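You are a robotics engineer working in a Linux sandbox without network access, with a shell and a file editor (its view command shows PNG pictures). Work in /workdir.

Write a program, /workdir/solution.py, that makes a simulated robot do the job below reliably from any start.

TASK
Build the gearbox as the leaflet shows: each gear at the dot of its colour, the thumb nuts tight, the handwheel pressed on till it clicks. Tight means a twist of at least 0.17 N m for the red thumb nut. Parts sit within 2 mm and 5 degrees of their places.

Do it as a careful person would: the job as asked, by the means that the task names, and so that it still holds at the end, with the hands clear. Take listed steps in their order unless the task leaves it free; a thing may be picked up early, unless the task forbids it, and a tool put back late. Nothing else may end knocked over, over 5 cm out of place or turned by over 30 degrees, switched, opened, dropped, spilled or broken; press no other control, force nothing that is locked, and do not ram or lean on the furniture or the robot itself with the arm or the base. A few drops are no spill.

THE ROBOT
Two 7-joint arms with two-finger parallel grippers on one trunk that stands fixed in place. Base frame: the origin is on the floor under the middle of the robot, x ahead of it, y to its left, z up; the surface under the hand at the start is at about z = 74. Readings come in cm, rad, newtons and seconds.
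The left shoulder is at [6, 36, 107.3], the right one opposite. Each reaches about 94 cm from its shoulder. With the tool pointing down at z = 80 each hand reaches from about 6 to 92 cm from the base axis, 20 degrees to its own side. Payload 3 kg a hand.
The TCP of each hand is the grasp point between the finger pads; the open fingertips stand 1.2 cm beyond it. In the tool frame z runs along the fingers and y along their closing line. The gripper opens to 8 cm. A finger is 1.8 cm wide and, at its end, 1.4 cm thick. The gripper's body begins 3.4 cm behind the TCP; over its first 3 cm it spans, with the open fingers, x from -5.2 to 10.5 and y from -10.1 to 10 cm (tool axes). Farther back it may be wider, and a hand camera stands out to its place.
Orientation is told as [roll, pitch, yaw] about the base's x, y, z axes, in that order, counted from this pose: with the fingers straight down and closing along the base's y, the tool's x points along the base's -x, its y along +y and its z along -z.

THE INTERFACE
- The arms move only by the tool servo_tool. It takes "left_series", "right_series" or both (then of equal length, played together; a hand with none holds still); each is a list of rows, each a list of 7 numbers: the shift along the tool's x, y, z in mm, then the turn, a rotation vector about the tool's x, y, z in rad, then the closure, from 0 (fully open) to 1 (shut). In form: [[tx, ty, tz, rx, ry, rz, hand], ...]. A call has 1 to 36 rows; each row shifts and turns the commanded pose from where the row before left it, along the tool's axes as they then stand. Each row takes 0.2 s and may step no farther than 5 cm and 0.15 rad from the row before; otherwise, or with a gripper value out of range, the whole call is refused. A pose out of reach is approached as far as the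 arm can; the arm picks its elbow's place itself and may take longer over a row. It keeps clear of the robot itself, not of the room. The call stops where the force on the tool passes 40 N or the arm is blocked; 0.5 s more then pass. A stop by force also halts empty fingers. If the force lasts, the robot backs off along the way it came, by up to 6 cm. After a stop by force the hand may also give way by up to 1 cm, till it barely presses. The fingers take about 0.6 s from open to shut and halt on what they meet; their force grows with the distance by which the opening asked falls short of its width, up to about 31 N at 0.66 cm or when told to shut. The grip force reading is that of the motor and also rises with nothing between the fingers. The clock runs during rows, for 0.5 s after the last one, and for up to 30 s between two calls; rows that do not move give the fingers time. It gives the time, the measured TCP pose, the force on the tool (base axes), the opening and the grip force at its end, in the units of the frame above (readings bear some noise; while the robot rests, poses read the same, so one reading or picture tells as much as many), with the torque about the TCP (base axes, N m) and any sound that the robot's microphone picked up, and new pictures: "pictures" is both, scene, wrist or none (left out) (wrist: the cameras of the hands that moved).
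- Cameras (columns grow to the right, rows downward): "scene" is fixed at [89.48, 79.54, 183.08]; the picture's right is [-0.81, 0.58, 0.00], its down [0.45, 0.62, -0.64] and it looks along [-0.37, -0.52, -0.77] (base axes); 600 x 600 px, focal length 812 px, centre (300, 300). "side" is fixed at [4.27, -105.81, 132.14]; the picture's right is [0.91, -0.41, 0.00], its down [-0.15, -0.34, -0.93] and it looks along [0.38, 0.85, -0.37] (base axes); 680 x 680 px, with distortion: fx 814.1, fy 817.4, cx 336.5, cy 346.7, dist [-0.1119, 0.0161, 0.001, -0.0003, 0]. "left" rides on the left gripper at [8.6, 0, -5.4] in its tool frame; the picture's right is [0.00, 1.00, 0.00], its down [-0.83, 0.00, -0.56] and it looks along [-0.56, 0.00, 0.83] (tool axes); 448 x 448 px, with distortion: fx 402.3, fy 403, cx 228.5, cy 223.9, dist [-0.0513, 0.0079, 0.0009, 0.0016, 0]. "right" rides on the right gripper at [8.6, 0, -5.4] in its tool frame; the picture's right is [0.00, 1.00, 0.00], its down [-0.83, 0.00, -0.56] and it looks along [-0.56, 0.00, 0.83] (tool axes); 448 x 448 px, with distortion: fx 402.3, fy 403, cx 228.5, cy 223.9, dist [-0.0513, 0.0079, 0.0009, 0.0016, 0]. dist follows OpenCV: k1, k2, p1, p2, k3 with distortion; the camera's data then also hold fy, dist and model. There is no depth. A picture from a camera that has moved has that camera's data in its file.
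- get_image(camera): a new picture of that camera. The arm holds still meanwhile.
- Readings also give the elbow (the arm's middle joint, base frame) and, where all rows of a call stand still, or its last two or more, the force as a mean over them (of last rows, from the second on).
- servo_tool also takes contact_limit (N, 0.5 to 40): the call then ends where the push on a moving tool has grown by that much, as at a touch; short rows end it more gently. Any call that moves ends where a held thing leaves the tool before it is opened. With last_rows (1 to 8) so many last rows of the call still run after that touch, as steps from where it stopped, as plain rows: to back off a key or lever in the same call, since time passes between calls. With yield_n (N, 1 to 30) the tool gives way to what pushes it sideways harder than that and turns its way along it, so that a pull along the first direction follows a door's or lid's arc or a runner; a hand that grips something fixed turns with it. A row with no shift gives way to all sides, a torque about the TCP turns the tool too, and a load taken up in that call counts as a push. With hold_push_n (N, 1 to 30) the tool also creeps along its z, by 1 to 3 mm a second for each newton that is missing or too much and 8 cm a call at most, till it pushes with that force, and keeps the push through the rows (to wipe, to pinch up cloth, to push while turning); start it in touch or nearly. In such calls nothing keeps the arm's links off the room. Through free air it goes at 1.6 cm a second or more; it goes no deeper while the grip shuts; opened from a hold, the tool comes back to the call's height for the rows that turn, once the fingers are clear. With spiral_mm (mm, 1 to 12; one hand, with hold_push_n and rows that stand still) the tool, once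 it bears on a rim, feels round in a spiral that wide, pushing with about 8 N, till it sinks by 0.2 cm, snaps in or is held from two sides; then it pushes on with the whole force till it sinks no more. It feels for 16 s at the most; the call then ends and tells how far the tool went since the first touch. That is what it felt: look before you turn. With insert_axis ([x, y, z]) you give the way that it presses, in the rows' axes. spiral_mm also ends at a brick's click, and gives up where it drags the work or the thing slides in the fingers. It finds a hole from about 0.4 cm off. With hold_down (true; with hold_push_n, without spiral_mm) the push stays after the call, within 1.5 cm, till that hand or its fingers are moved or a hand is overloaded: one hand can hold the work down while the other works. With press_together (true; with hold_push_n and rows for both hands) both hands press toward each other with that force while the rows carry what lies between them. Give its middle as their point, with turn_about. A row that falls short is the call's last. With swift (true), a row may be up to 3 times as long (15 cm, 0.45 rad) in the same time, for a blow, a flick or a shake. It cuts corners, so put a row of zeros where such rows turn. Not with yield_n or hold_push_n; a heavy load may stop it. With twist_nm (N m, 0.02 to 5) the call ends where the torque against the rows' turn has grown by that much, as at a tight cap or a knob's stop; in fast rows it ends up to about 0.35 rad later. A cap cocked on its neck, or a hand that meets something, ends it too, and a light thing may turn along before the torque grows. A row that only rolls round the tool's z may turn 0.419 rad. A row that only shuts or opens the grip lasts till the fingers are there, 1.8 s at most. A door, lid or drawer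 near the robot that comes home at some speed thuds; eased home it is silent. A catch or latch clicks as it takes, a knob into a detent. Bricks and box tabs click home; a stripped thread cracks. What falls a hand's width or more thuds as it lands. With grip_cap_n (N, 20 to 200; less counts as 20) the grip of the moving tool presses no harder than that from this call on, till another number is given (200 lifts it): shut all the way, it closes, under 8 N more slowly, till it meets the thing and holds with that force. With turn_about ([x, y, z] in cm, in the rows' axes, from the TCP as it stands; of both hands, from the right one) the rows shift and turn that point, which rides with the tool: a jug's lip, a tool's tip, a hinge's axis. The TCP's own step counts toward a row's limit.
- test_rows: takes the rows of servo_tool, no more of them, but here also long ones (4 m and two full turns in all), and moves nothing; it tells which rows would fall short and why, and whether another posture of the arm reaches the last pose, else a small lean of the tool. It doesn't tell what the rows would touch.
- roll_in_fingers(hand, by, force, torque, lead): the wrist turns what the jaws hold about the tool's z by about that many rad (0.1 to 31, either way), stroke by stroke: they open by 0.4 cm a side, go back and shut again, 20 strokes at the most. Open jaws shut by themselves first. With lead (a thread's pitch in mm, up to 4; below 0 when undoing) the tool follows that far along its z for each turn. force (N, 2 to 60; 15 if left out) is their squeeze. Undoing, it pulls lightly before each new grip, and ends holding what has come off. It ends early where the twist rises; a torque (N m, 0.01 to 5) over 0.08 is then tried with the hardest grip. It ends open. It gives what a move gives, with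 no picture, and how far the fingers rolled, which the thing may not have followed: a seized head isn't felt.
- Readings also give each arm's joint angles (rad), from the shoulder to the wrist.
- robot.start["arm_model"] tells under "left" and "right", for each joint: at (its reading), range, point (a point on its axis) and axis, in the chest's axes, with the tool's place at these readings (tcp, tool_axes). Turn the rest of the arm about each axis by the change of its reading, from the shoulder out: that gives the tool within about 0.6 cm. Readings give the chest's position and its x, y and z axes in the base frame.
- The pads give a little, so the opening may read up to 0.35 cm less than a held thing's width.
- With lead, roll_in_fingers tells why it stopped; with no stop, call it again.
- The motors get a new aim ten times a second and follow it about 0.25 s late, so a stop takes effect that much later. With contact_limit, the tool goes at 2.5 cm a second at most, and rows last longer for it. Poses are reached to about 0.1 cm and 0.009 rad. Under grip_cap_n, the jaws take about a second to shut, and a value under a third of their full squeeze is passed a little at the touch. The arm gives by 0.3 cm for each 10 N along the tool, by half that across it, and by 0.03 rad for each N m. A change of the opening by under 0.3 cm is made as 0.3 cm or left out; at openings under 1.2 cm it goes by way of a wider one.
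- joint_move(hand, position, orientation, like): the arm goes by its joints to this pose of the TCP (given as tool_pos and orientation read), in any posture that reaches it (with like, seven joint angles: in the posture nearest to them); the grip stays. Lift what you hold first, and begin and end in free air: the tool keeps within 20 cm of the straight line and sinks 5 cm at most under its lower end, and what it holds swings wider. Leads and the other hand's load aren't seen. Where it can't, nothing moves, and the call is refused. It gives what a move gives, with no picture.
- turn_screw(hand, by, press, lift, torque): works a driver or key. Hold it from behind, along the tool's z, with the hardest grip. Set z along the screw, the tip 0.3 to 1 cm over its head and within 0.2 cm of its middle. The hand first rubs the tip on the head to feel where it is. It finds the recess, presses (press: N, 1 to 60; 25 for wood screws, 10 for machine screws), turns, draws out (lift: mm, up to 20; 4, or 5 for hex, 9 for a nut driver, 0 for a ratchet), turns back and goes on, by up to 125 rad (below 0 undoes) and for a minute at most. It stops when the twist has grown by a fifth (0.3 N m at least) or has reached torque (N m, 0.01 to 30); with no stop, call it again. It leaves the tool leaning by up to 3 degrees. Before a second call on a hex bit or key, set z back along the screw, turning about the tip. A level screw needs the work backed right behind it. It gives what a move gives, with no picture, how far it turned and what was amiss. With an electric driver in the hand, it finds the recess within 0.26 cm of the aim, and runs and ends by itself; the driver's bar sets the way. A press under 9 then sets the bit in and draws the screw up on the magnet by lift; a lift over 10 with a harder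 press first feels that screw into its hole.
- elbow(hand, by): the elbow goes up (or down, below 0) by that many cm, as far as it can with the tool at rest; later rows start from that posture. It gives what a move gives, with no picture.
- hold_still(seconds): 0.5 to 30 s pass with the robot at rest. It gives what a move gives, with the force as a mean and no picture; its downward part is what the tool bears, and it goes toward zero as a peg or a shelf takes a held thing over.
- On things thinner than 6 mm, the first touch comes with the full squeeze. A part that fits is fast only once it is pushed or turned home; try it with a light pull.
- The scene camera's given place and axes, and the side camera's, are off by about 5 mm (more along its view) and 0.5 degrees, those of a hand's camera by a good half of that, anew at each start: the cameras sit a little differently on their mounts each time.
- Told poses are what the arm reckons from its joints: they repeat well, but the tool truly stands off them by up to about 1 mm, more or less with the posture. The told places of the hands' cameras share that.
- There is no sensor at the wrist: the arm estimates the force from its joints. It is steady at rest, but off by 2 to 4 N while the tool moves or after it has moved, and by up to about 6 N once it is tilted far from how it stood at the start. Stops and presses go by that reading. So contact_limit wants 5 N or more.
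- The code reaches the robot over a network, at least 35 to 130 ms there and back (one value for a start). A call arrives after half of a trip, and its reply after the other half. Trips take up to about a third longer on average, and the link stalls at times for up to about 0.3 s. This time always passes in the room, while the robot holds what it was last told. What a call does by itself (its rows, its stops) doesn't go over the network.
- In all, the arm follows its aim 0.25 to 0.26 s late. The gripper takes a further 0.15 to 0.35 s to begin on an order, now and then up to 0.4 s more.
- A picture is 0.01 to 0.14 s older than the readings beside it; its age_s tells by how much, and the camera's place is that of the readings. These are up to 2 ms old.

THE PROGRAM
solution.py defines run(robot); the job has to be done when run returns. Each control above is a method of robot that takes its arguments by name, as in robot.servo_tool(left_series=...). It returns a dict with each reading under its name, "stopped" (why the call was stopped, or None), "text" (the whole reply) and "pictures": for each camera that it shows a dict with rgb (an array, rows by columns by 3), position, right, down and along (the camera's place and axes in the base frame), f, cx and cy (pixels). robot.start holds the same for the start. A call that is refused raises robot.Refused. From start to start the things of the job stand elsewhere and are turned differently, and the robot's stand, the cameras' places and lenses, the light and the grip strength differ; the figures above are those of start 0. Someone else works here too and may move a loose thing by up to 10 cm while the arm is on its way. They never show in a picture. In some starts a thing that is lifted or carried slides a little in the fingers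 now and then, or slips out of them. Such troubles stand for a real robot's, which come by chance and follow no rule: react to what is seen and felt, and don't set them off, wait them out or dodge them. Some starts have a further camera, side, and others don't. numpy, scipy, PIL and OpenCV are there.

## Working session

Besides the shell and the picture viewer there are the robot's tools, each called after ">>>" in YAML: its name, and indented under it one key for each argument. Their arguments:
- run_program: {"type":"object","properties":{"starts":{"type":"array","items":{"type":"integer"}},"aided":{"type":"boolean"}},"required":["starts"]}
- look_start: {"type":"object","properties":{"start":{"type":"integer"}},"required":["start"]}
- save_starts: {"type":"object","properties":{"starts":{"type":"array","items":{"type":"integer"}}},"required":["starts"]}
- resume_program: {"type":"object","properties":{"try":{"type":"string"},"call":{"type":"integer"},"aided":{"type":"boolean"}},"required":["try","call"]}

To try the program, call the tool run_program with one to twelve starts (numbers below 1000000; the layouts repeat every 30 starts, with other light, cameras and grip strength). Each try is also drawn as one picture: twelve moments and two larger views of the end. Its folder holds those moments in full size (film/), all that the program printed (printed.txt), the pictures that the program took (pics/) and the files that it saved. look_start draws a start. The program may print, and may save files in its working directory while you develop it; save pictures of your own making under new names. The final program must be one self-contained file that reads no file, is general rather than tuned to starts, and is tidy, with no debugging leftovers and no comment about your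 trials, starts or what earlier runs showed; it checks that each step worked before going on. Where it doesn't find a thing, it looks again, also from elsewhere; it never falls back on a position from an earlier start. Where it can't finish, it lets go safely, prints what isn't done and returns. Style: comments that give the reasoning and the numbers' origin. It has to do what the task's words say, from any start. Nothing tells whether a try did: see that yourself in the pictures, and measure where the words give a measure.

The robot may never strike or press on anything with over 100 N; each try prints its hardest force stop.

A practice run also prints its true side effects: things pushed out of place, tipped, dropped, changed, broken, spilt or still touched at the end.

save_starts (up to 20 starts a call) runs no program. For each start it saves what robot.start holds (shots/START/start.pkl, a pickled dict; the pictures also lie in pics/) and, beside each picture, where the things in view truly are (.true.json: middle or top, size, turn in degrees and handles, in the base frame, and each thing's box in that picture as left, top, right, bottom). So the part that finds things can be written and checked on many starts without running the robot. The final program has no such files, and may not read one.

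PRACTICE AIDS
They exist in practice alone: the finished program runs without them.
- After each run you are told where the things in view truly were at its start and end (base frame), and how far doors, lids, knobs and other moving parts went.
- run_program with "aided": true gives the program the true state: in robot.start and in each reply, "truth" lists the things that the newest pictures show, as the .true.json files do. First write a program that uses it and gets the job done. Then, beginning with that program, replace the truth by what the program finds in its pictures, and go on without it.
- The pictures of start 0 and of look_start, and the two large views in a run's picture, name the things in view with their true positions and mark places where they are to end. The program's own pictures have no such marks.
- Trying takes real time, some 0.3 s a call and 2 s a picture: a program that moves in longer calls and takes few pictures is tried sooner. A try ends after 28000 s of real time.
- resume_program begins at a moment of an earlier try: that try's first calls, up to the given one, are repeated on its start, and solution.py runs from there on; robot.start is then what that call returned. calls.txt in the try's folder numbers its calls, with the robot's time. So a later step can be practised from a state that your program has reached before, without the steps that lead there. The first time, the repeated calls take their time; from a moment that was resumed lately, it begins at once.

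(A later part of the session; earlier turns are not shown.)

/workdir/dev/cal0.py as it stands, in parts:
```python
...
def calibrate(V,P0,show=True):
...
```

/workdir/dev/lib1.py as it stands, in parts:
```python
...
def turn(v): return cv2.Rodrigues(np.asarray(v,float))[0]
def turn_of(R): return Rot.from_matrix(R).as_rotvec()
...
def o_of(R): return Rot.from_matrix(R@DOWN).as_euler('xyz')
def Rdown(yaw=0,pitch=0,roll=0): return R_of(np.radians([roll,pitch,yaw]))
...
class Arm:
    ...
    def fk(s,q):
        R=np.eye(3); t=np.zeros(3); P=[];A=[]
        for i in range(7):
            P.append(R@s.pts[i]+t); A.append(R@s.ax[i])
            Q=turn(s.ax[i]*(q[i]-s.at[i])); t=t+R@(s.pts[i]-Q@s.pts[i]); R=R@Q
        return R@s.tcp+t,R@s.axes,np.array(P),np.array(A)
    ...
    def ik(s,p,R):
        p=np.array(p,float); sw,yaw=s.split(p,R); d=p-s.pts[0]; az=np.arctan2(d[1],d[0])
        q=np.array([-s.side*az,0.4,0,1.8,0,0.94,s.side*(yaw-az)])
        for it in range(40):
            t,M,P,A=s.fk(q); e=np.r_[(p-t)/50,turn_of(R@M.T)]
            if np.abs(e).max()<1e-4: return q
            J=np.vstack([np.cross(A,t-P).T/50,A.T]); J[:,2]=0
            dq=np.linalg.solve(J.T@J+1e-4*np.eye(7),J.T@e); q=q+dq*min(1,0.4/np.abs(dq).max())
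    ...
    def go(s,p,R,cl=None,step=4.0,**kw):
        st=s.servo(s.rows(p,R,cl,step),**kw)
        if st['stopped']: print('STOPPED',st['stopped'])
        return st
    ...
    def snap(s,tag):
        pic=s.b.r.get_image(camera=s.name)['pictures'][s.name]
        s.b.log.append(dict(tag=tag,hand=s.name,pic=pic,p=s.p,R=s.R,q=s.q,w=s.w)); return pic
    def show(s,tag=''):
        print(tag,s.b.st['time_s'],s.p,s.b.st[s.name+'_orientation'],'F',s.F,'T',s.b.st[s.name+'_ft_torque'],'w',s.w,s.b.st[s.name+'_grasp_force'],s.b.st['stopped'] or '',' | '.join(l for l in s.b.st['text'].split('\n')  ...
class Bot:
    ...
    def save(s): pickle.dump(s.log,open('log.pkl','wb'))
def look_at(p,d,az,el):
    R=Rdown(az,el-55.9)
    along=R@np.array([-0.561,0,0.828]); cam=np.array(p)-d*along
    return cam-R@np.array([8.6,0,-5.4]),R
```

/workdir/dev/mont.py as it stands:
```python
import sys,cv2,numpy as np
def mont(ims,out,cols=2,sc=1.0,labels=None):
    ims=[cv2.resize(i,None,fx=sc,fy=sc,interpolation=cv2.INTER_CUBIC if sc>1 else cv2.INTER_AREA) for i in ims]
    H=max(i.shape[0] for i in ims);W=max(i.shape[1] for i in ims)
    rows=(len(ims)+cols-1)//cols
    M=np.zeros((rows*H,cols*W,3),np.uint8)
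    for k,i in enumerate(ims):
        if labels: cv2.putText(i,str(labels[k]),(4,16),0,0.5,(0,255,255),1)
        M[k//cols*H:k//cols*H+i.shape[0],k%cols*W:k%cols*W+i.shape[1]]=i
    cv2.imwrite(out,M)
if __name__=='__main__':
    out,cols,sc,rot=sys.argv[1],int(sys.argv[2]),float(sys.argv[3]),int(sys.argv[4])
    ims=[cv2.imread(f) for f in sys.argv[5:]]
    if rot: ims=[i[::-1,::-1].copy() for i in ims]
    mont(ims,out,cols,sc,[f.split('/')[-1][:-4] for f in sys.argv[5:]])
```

```bash
cd /workdir; cat > dev/t.py <<'EOF'
import sys; sys.path.insert(0,'dev')
from cal0 import *
np.set_printoptions(suppress=True,linewidth=200)
log=pickle.load(open('runs/005_start0/log.pkl','rb'))
class Rb: start=pickle.load(open('shots/0/start.pkl','rb'))
b=Bot(Rb)
N=np.array([[0,1,0],[-0.8274,0,-0.5616],[-0.5616,0,0.8274]])
P0=np.array([[66.35,9.65,76.0],[66.35,5.8,76.0],[66.35,1.95,76.0]])
for A in (b.R,b.L):
  V=[v for v in log if v['tag']=='cal' and v['hand']==A.name]
  for mode in ('toolpos_camrot','fk'):
    W=[]
    for v in V:
        pic=dict(v['pic']); Rc=np.array([pic['right'],pic['down'],pic['along']]); R=Rc.T@N; p=v['p']
        if mode=='fk':
            p,R,_,_=A.fk(v['q']); Rc=N@R.T; pic['right'],pic['down'],pic['along']=Rc
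            print((p-v['p']).round(2),(1000*turn_of(R@v['R'].T)).round(1), (p+R@[8.6,0,-5.4]-v['pic']['position']).round(2))
        pic['position']=p+R@[8.6,0,-5.4]; W.append(dict(pic=pic))
    print(A.name,mode); calibrate(W,P0)
EOF
python3 dev/t.py
```

```text
right toolpos_camrot
cam [ 0.069 -0.258 -0.511] [-0.11   0.258  0.114]
[[66.368  9.746 75.905]
 [66.354  5.842 75.903]
 [66.341  1.938 75.902]]
[[ 0.08 -0.33  0.07 -0.27  0.05 -0.29]
 [ 0.02  0.1   0.04  0.04 -0.02 -0.  ]
 [ 0.23  0.42  0.28  0.41  0.34  0.42]
 [ 0.01  0.02  0.11 -0.06  0.19 -0.12]
 [ 0.09 -0.17  0.13 -0.31  0.09 -0.4 ]
 [-0.3   0.24 -0.21  0.23 -0.25  0.23]
 [ 0.1  -0.1   0.1  -0.08  0.12 -0.05]
 [-0.05  0.15  0.01  0.06  0.   -0.04]
 [-0.29  0.17 -0.45  0.05 -0.56 -0.06]
 [-0.05  0.04 -0.14  0.14 -0.22  0.21]
 [ 0.53 -0.11  0.37 -0.12  0.2  -0.07]
 [-0.03 -0.12  0.09 -0.05  0.29 -0.08]
 [-0.52 -0.1  -0.38 -0.02 -0.42  0.12]]
sd [0.031 0.029 0.11  0.001 0.001 0.004 0.019 0.021 0.025]
[-0.01  0.04  0.03] [-0.7 -0.7 -0.9] [0.   0.07 0.04]
[ 0.04 -0.06 -0.02] [-0.3  0.6 -0.7] [ 0.03  0.02 -0.03]
[-0.07  0.02 -0.06] [-1.3  1.5  0.8] [-0.1   0.19 -0.05]
[ 0.1  -0.11  0.04] [-0.3 -1.  -1.9] [ 0.02 -0.02  0.02]
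[-0.02 -0.   -0.04] [-0.3  0.9  0.9] [-0.07  0.06 -0.04]
[ 0.06 -0.1  -0.02] [-0.8  1.  -2.9] [-0.01 -0.02 -0.02]
[-0.05  0.09 -0.01] [-0.3  0.4  0. ] [-0.04  0.13  0.02]
[-0.09  0.07 -0.02] [-0.6  0.   3. ] [-0.14  0.1  -0.03]
[-0.   -0.08  0.02] [-0.  -0.2 -0.9] [ 0.04 -0.03  0.  ]
[ 0.07 -0.07  0.03] [-0.3 -0.1 -1.2] [ 0.06  0.03 -0.01]
[ 0.03 -0.04  0.02] [ 1.   0.2 -1.9] [-0.01  0.08  0.01]
[ 0.09 -0.05  0.06] [-0.1 -1.3 -1.5] [0.07 0.03 0.04]
[-0.02  0.07  0.05] [ 0.7 -0.8  1.7] [-0.03  0.16  0.06]
right fk
cam [ 0.029 -0.121  0.578] [-0.136  0.343 -1.686]
[[66.227  9.573 76.05 ]
 [66.321  5.865 76.097]
 [66.419  2.174 76.131]]
[[-0.46 -0.84 -0.77 -0.77 -0.67 -0.86]
 [ 1.51  0.05  1.21 -0.01  0.99  0.02]
 [-1.52 -0.18 -1.77 -0.07 -2.14 -0.05]
 [ 0.22  0.74 -0.11  1.68 -0.42  2.49]
 [-0.1  -1.98  0.15 -1.06  0.65 -0.28]
 [ 0.58  1.22  0.45  1.74  0.08  2.28]
 [-1.2   0.6  -1.51  0.54 -1.38  0.4 ]
 [ 0.89  1.41  0.67  1.56  0.6   1.38]
 [-0.12 -0.2  -0.23 -0.18 -0.16 -0.16]
 [ 0.89  0.29  0.78  0.28  1.18  0.11]
 [-0.32 -0.21  0.1  -0.19  0.78 -0.17]
 [ 1.53 -0.88  0.46 -0.78 -0.01 -0.9 ]
 [-2.73 -0.22 -2.92 -0.41 -2.73 -0.61]]
sd [0.035 0.036 0.181 0.001 0.002 0.006 0.029 0.032 0.03 ]
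left toolpos_camrot
cam [ 0.081  0.067 -0.242] [-0.058  0.346  0.646]
[[66.317  9.659 75.809]
 [66.311  5.814 75.805]
 [66.306  1.969 75.801]]
[[ 0.27  0.15  0.26  0.14  0.23  0.16]
 [-0.27 -0.23 -0.22 -0.22 -0.18 -0.28]
 [-0.08  0.84 -0.17  0.77 -0.19  0.6 ]
 [ 0.53  0.1   0.46  0.09  0.32  0.06]
 [-0.1  -0.12 -0.07 -0.2  -0.   -0.21]
 [-0.01 -0.32 -0.06 -0.32 -0.07 -0.35]
 [-0.4  -0.26 -0.44 -0.22 -0.46 -0.24]
 [-0.07  0.45 -0.01  0.55 -0.01  0.59]
 [ 0.08  0.03  0.03  0.04 -0.01  0.01]
 [ 0.14  0.13  0.17  0.08  0.13  0.04]
 [-0.23 -0.12 -0.21 -0.14 -0.21 -0.07]
 [-0.06 -0.11 -0.17 -0.13 -0.23 -0.17]
 [ 0.74 -0.06  0.71 -0.02  0.74  0.06]]
sd [0.028 0.029 0.116 0.001 0.001 0.004 0.018 0.023 0.025]
[-0.04  0.01 -0.04] [ 0.5 -0.1 -0.2] [ 0.01 -0.03  0.05]
[ 0.05 -0.04  0.06] [-1.  -1.  -0.8] [ 0.1  -0.06  0.09]
[ 0.01  0.02 -0.04] [ 0.8  0.6 -1. ] [ 0.03 -0.09  0.04]
[-0.11 -0.15 -0.06] [ 0.4  2.3 -2.6] [-0.04 -0.16  0.02]
[-0.02 -0.05  0.03] [-0.2 -0.4 -0.3] [ 0.   -0.07  0.1 ]
[ 0.03  0.14 -0.04] [1.8 1.5 4.4] [0.07 0.08 0.04]
[-0.06 -0.07 -0.03] [ 0.2  0.6 -1.4] [ 0.01 -0.07  0.07]
[ 0.   -0.04  0.03] [ 0.4  0.2 -1.1] [ 0.07 -0.02  0.1 ]
[-0.07 -0.02 -0.04] [ 0.2  1.5 -0.6] [0.03 0.01 0.03]
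[ 0.02 -0.04 -0.01] [-0.5 -0.6  0.3] [ 0.08 -0.08  0.07]
[0.01 0.03 0.04] [-1.1 -0.4  1.5] [ 0.09 -0.    0.12]
[0.07 0.01 0.07] [-1.1 -1.7  2. ] [ 0.13 -0.02  0.13]
[0.05 0.01 0.01] [-0.2  1.   1.1] [0.13 0.03 0.09]
left fk
cam [0.075 0.067 0.166] [-0.437  0.314  1.371]
[[66.332  9.534 76.041]
 [66.284  5.786 76.02 ]
 [66.239  2.036 75.995]]
[[ 0.02  0.88 -0.02  1.   -0.18  1.13]
 [-0.55 -2.07 -0.51 -2.07 -0.44 -2.19]
 [ 0.01  2.06 -0.13  1.66 -0.18  1.05]
 [ 0.46 -2.24  0.92 -2.21  1.1  -2.41]
 [-0.57 -0.3  -0.43 -0.8  -0.43 -1.3 ]
 [-0.19  3.32 -0.52  2.59 -0.73  1.83]
 [ 0.74  0.56  0.7   0.71  0.59  0.78]
 [ 0.36 -0.22  0.56 -0.02  0.62  0.01]
 [ 0.4   0.15  0.33  0.21  0.25  0.25]
 [ 0.52  0.21  0.8   0.27  0.88  0.28]
 [-0.97 -1.41 -0.53 -1.44 -0.17 -1.4 ]
 [-0.06 -1.78 -0.44 -1.81 -0.91 -1.88]
 [-0.1   0.17 -0.04  0.14 -0.1   0.15]]
sd [0.038 0.078 0.218 0.004 0.002 0.006 0.025 0.04  0.032]
```

```bash
cd /workdir
python3 -c "
import sys; sys.path.insert(0,'dev')
from mont import *
ims=[cv2.imread(f'shots/{s}/pics/000_right.png')[::-1,::-1].copy() for s in range(30)]
mont(ims,'v/a.png',6,0.55,list(range(30)))
"
```

```text
(no output)
```

View /workdir/v/a.png

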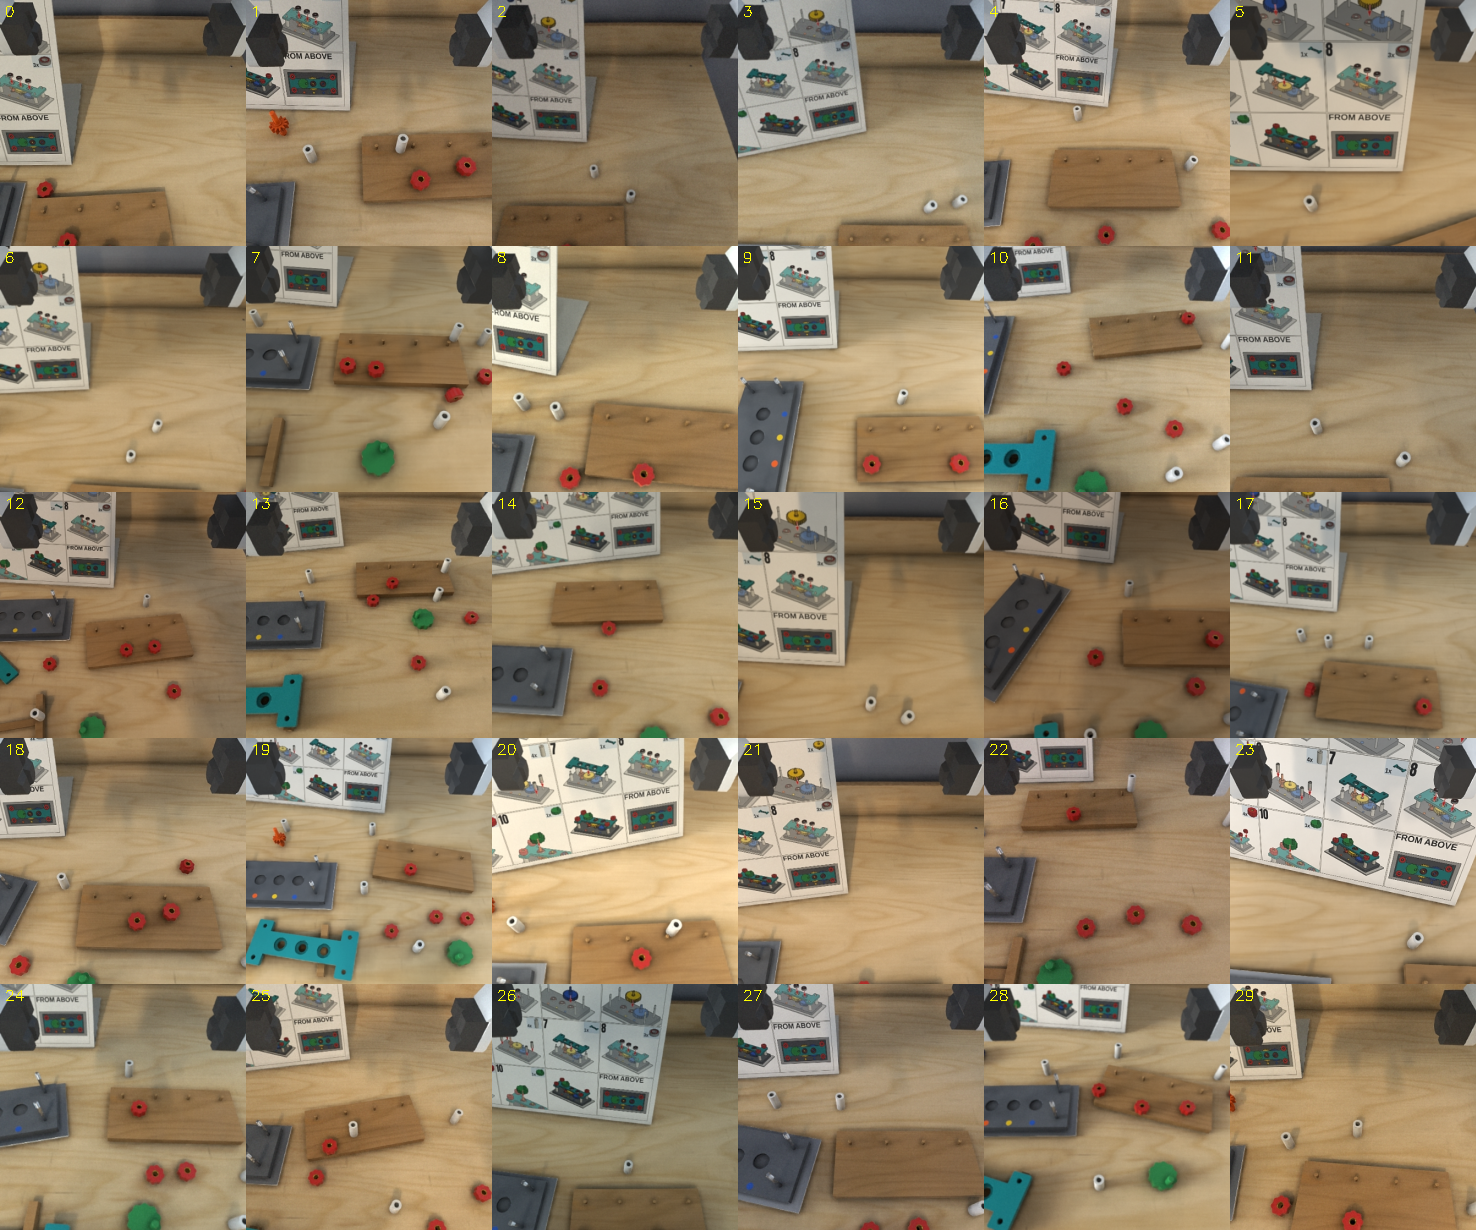

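```bash
cd /workdir; cat >> dev/lib1.py <<'EOF'
def jump(A,p,R):
    q=A.ik(p,R)
    if q is None or (q<A.lim[:,0]+0.03).any() or (q>A.lim[:,1]-0.03).any(): print('no ik',A.name,np.round(p),q); return False
    try: A.b.st=A.b.r.joint_move(hand=A.name,position=[float(x) for x in p],orientation=[float(x) for x in o_of(R)],like=[float(x) for x in q])
    except A.b.r.Refused as e: print('refused',e); return False
    if A.b.st['stopped']: A.show('STOP')
    return True
def cam_pose(cam,az,el):
    R=Rdown(az,el-55.9); return np.array(cam)-R@np.array([8.6,0,-5.4]),R
EOF
cat dev/lib1.py > solution.py; cat >> solution.py <<'EOF'
def run(robot):
    b=Bot(robot); L,R=b.L,b.R; rng=np.random.default_rng(0)
    jump(L,[35,50,105],Rdown(0)); L.show()
    for A in (R,L):
        n=0
        while n<26:
            c=np.array([66.3,5.8,76])+rng.uniform(-1,1,3)*[7,7,0]
            p,M=look_at(c,rng.uniform(18,32),rng.uniform(-50,130)*-A.side,rng.uniform(45,72))
            if p[2]<87 or p[0]>70: continue
            if jump(A,p,M): A.snap('cal'); n+=1; A.show()
        def near(tag,c,views,zmin):
            for az,el,d in views:
                p,M=look_at(c,d,az,el); p[2]=max(p[2],zmin)
                if jump(A,p,M): A.snap(tag)
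            jump(A,A.p+[0,0,7],Rdown(0))
        if A is R:
            near('stud',[60,-2,79],[(0,30,15),(40,30,15),(80,30,15),(40,60,14)],84)
            near('pocket',[62.8,5.8,76],[(0,75,17),(0,35,20),(90,50,17)],84)
            near('plate',[44.5,12.9,75.3],[(90,60,22),(90,35,22),(45,45,22),(0,70,26),(130,45,22)],84)
            near('rest',[39,2,75],[(90,60,28),(45,45,28),(0,70,28)],84)
            near('board',[61,-19,75],[(0,70,28),(60,45,26),(-50,45,26)],84)
            near('leaf',[76,-8,76],[(0,60,30),(60,45,30),(30,30,40)],92)
            jump(R,[35,-50,105],Rdown(0))
        else:
            near('gboard',[54,37,75],[(0,70,30),(-60,45,28),(40,45,28)],85)
            near('bboard',[38,30,75],[(0,70,24),(-60,35,22),(40,35,22)],84)
            near('leaf',[76,22,76],[(0,60,30),(-60,45,30),(-30,30,40)],92)
            jump(L,[50,50,92],Rdown(-30))
            for tag,c,az in (('yellow',[60.8,43.7,76.5],-30),('blue',[64.6,28.2,76.5],-50),('pinion',[46.1,47.1,77],-40)):
                jump(L,look_at(c,24,az,25)[0]+[0,0,6],Rdown(az))
                near(tag,c,[(az,22,22),(az,12,26)],83)
    b.save()
EOF
```

```text
(no output)
```

>>> run_program:
  starts: [0]

```text
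start 0: the program ran to its end; ended at 260 s after 190 calls; force stops 0; side effects: none; picture: runs/006_start0/film.png
truly, at the start (base frame, cm): gearbox base middle [62.8, 5.8, 77.3], turned 90.0 degrees; orange pinion middle [46.1, 47.1, 76.9], turned -65.0 degrees; yellow double gear middle [60.8, 43.7, 76.4], turned 93.0 degrees; blue output gear middle [64.6, 28.2, 76.4], turned 32.0 degrees; ball bearing middle [40.4, 35.5, 76.4], turned -86.0 degrees; ball bearing middle [40.8, 30.1, 76.4], turned -86.0 degrees; ball bearing middle [41.2, 24.7, 76.4], turned -86.0 degrees; ball bearing middle [35.0, 35.1, 76.4], turned -86.0 degrees; ball bearing middle [35.4, 29.7, 76.4], turned -86.0 degrees; ball bearing middle [35.8, 24.3, 76.4], turned -86.0 degrees; white spacer middle [46.8, -28.2, 75.6], turned 173.0 degrees; white spacer middle [34.0, -12.9, 75.6], turned 138.0 degrees; white spacer middle [37.9, -17.5, 75.6], turned 160.0 degrees; white spacer middle [57.8, -26.1, 77.0], turned -140.0 degrees; teal top plate middle [44.5, 12.9, 75.3], turned -169.0 degrees; red thumb nut middle [66.9, -8.8, 74.7], turned 89.0 degrees
truly, at the end (base frame, cm): gearbox base middle [62.8, 5.8, 77.3], turned 90.0 degrees; orange pinion middle [46.1, 47.1, 76.9], turned -65.0 degrees; yellow double gear middle [60.8, 43.7, 76.4], turned 93.0 degrees; blue output gear middle [64.6, 28.2, 76.4], turned 32.0 degrees; ball bearing middle [40.4, 35.5, 76.4], turned -86.0 degrees; ball bearing middle [40.8, 30.1, 76.4], turned -86.0 degrees; ball bearing middle [41.2, 24.7, 76.4], turned -86.0 degrees; ball bearing middle [35.0, 35.1, 76.4], turned -86.0 degrees; ball bearing middle [35.4, 29.7, 76.4], turned -86.0 degrees; ball bearing middle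 [35.8, 24.3, 76.4], turned -86.0 degrees; white spacer middle [46.8, -28.2, 75.6], turned 173.0 degrees; white spacer middle [34.0, -12.9, 75.6], turned 138.0 degrees; white spacer middle [37.9, -17.5, 75.6], turned 160.0 degrees; white spacer middle [57.8, -26.1, 77.0], turned -140.0 degrees; teal top plate middle [44.5, 12.9, 75.3], turned -169.0 degrees; red thumb nut middle [66.9, -8.8, 74.7], turned 89.0 degrees
1  9.69 94.77] [-0.005, 0.202, -0.911] F [-1.3 -0.1  0.9] T [0.01, -0.17, 0.02] w 7.99 0.0  
 148.9 [62.69  8.7  89.55] [-0.002, -0.007, 0.337] F [ 0.4 -1.1  0.8] T [0.25, 0.06, 0.15] w 7.99 0.1  
 153.2 [64.72 17.81 90.14] [-0.003, -0.15, -1.953] F [0.4 0.2 0.1] T [0.09, 0.03, 0.14] w 7.99 0.0  
 156.8 [61.92  5.38 93.04] [0.004, -0.032, -0.269] F [-0.2  1.4 -0.4] T [-0.04, 0.21, 0.08] w 7.99 0.2  
 158.9 [68.02  3.97 92.64] [-0.002, 0.143, 0.836] F [-0.3 -0.3  1.2] T [0.08, 0.05, 0.03] w 7.99 0.1  
 162.0 [64.26 13.64 87.56] [-0.002, 0.136, -0.979] F [ 0.2 -0.9 -0.1] T [0.11, -0.01, 0.13] w 7.99 0.0  
 164.2 [51.27  5.19 95.21] [-0.005, -0.078, -0.202] F [-0.1 -0.8 -0.2] T [0.2, 0.01, -0.03] w 7.99 0.1  
 166.2 [66.27  3.53 87.67] [0.0, -0.18, 0.642] F [ 0.3 -0.4  1.1] T [0.12, 0.1, 0.15] w 7.99 0.2  
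 167.5 [56.33  4.96 93.77] [0.0, -0.021, 0.614] F [ 1.2 -0.8  0.2] T [0.2, 0.0, -0.03] w 7.99 0.1  
 172.4 [68.74  8.48 87.27] [-0.003, -0.113, -2.098] F [-0.8 -0.9  0.1] T [0.17, -0.09, 0.19] w 7.99 0.1  
 176.5 [68.87 -0.23 90.84] [-0.002, 0.253, 0.239] F [ 0.3 -0.7 -0.1] T [0.03, -0.04, 0.12] w 7.99 0.1  
 178.3 [55.73 -1.35 98.42] [0.0, 0.196, 0.04] F [-0.1 -1.2  0.8] T [0.14, 0.05, 0.02] w 7.99 0.1  
 182.2 [65.1  11.61 94.29] [0.0, 0.077, -2.208] F [ 0.3 -1.3  0.2] T [0.17, 0.01, 0.09] w 7.99 0.1  
 184.2 [69.09 18.57 95.63] [-0.005, -0.021, -1.11] F [ 0.5 -1.1  1.6] T [0.2, 0.02, -0.04] w 7.99 0.1  
 186.4 [65.51  3.74 87.64] [-0.002, 0.061, -0.939] F [ 0.4 -2.   0.2] T [0.24, 0.09, 0.08] w 7.99 0.1  
 188.5 [64.42 11.39 93.34] [0.0, 0.1, -0.429] F [-0.8 -0.6  0.7] T [0.15, -0.19, -0.02] w 7.99 0.1  
 189.7 [63.68 10.52 91.24] [0.002, -0.056, -0.583] F [ 0.3 -0.4  1.1] T [0.17, 0.01, -0.01] w 7.99 0.0  
 192.4 [63.38  9.8  88.06] [0.0, 0.124, -2.183] F [-0.6  0.4  0.7] T [0.13, -0.05, 0.21] w 7.99 0.0  
 196.2 [59.84 10.13 90.34] [0.002, -0.117, 0.063] F [ 0.3 -1.2 -0.1] T [0.17, 0.03, 0.18] w 7.99 0.1  
 198.6 [67.23 13.29 90.05] [0.0, 0.077, -0.937] F [ 0.7 -0.7  0.4] T [0.15, 0.0, 0.06] w 7.99 0.1  
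 201.4 [53.99  5.42 91.54] [0.003, -0.136, 0.269] F [ 1.7 -0.5  0. ] T [0.24, 0.18, 0.0] w 7.99 0.0  
 203.0 [54.78  9.87 89.86] [0.0, -0.059, -0.052] F [ 0.3 -1.1  1.1] T [0.18, 0.11, 0.12] w 7.99 0.1  
no ik left [34. 37. 86.] [ 2.86098833e-03 -2.81857999e-01  0.00000000e+00  3.07863263e+00
  1.12577605e+00  3.48649580e-01 -2.11543349e+00]
no ik left [32. 25. 86.] [ 0.37804779 -0.27664971  0.          3.07227751 -1.10559354  0.35893911
  2.12592553]
```

```bash
cd /workdir; cat dev/lib1.py > solution.py; cat >> solution.py <<'EOF'
def run(robot):
    b=Bot(robot); L,R=b.L,b.R
    T=robot.start['truth']; B=[t for t in T if t['name']=='gearbox base'][0]
    for A in (L,R): A.go(A.p*[1,1,0]+[0,0,108],Rdown(0))
    jump(R,[35,-50,108],Rdown(0))
    for A in (L,R):
        for x,y in ((26,46),(46,46),(46,25),(26,25),(26,4),(46,4)):
            if jump(A,*cam_pose([x,y*A.side+3,114],0,70)): A.snap('survey')
        c=np.array(B['centre'][:2]+[76.]); d=c-A.pts[0]; az=np.degrees(np.arctan2(d[1],d[0]))
        for a,el,dist,dx,dy in [(0,56,24,-4,4),(0,56,24,-4,-4),(0,56,32,3,0),(0,56,20,0,0),(0,36,24,0,0),(0,74,22,0,0),(-60,56,21,0,0),(70,56,21,0,0)]:
            if jump(A,*look_at(c+turn(UP*np.radians(az))@[dx,dy,0],dist,az-a*A.side,el)): A.snap('cal')
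        for t in T:
            c=np.array(t['centre'])
            if (t['name'] in('orange pinion','yellow double gear','blue output gear'))==(A is L) and t['name'] not in ('gearbox base','ball bearing'):
                d=c-A.pts[0]; az=np.degrees(np.arctan2(d[1],d[0]))
                jump(A,A.p*[1,1,0]+[0,0,92],A.R)
                for a in (-35,35):
                    if jump(A,*look_at(c,27 if 'plate' in t['name'] else 20,az+a,50)): A.snap(t['name'])
        jump(A,A.p*[1,1,0]+[0,0,100],A.R)
        jump(A,[35,50*A.side,108],Rdown(0))
    b.log.append(dict(tag='truth',hand=None,T=T,start=robot.start))
    b.save()
EOF
```

```text
(no output)
```

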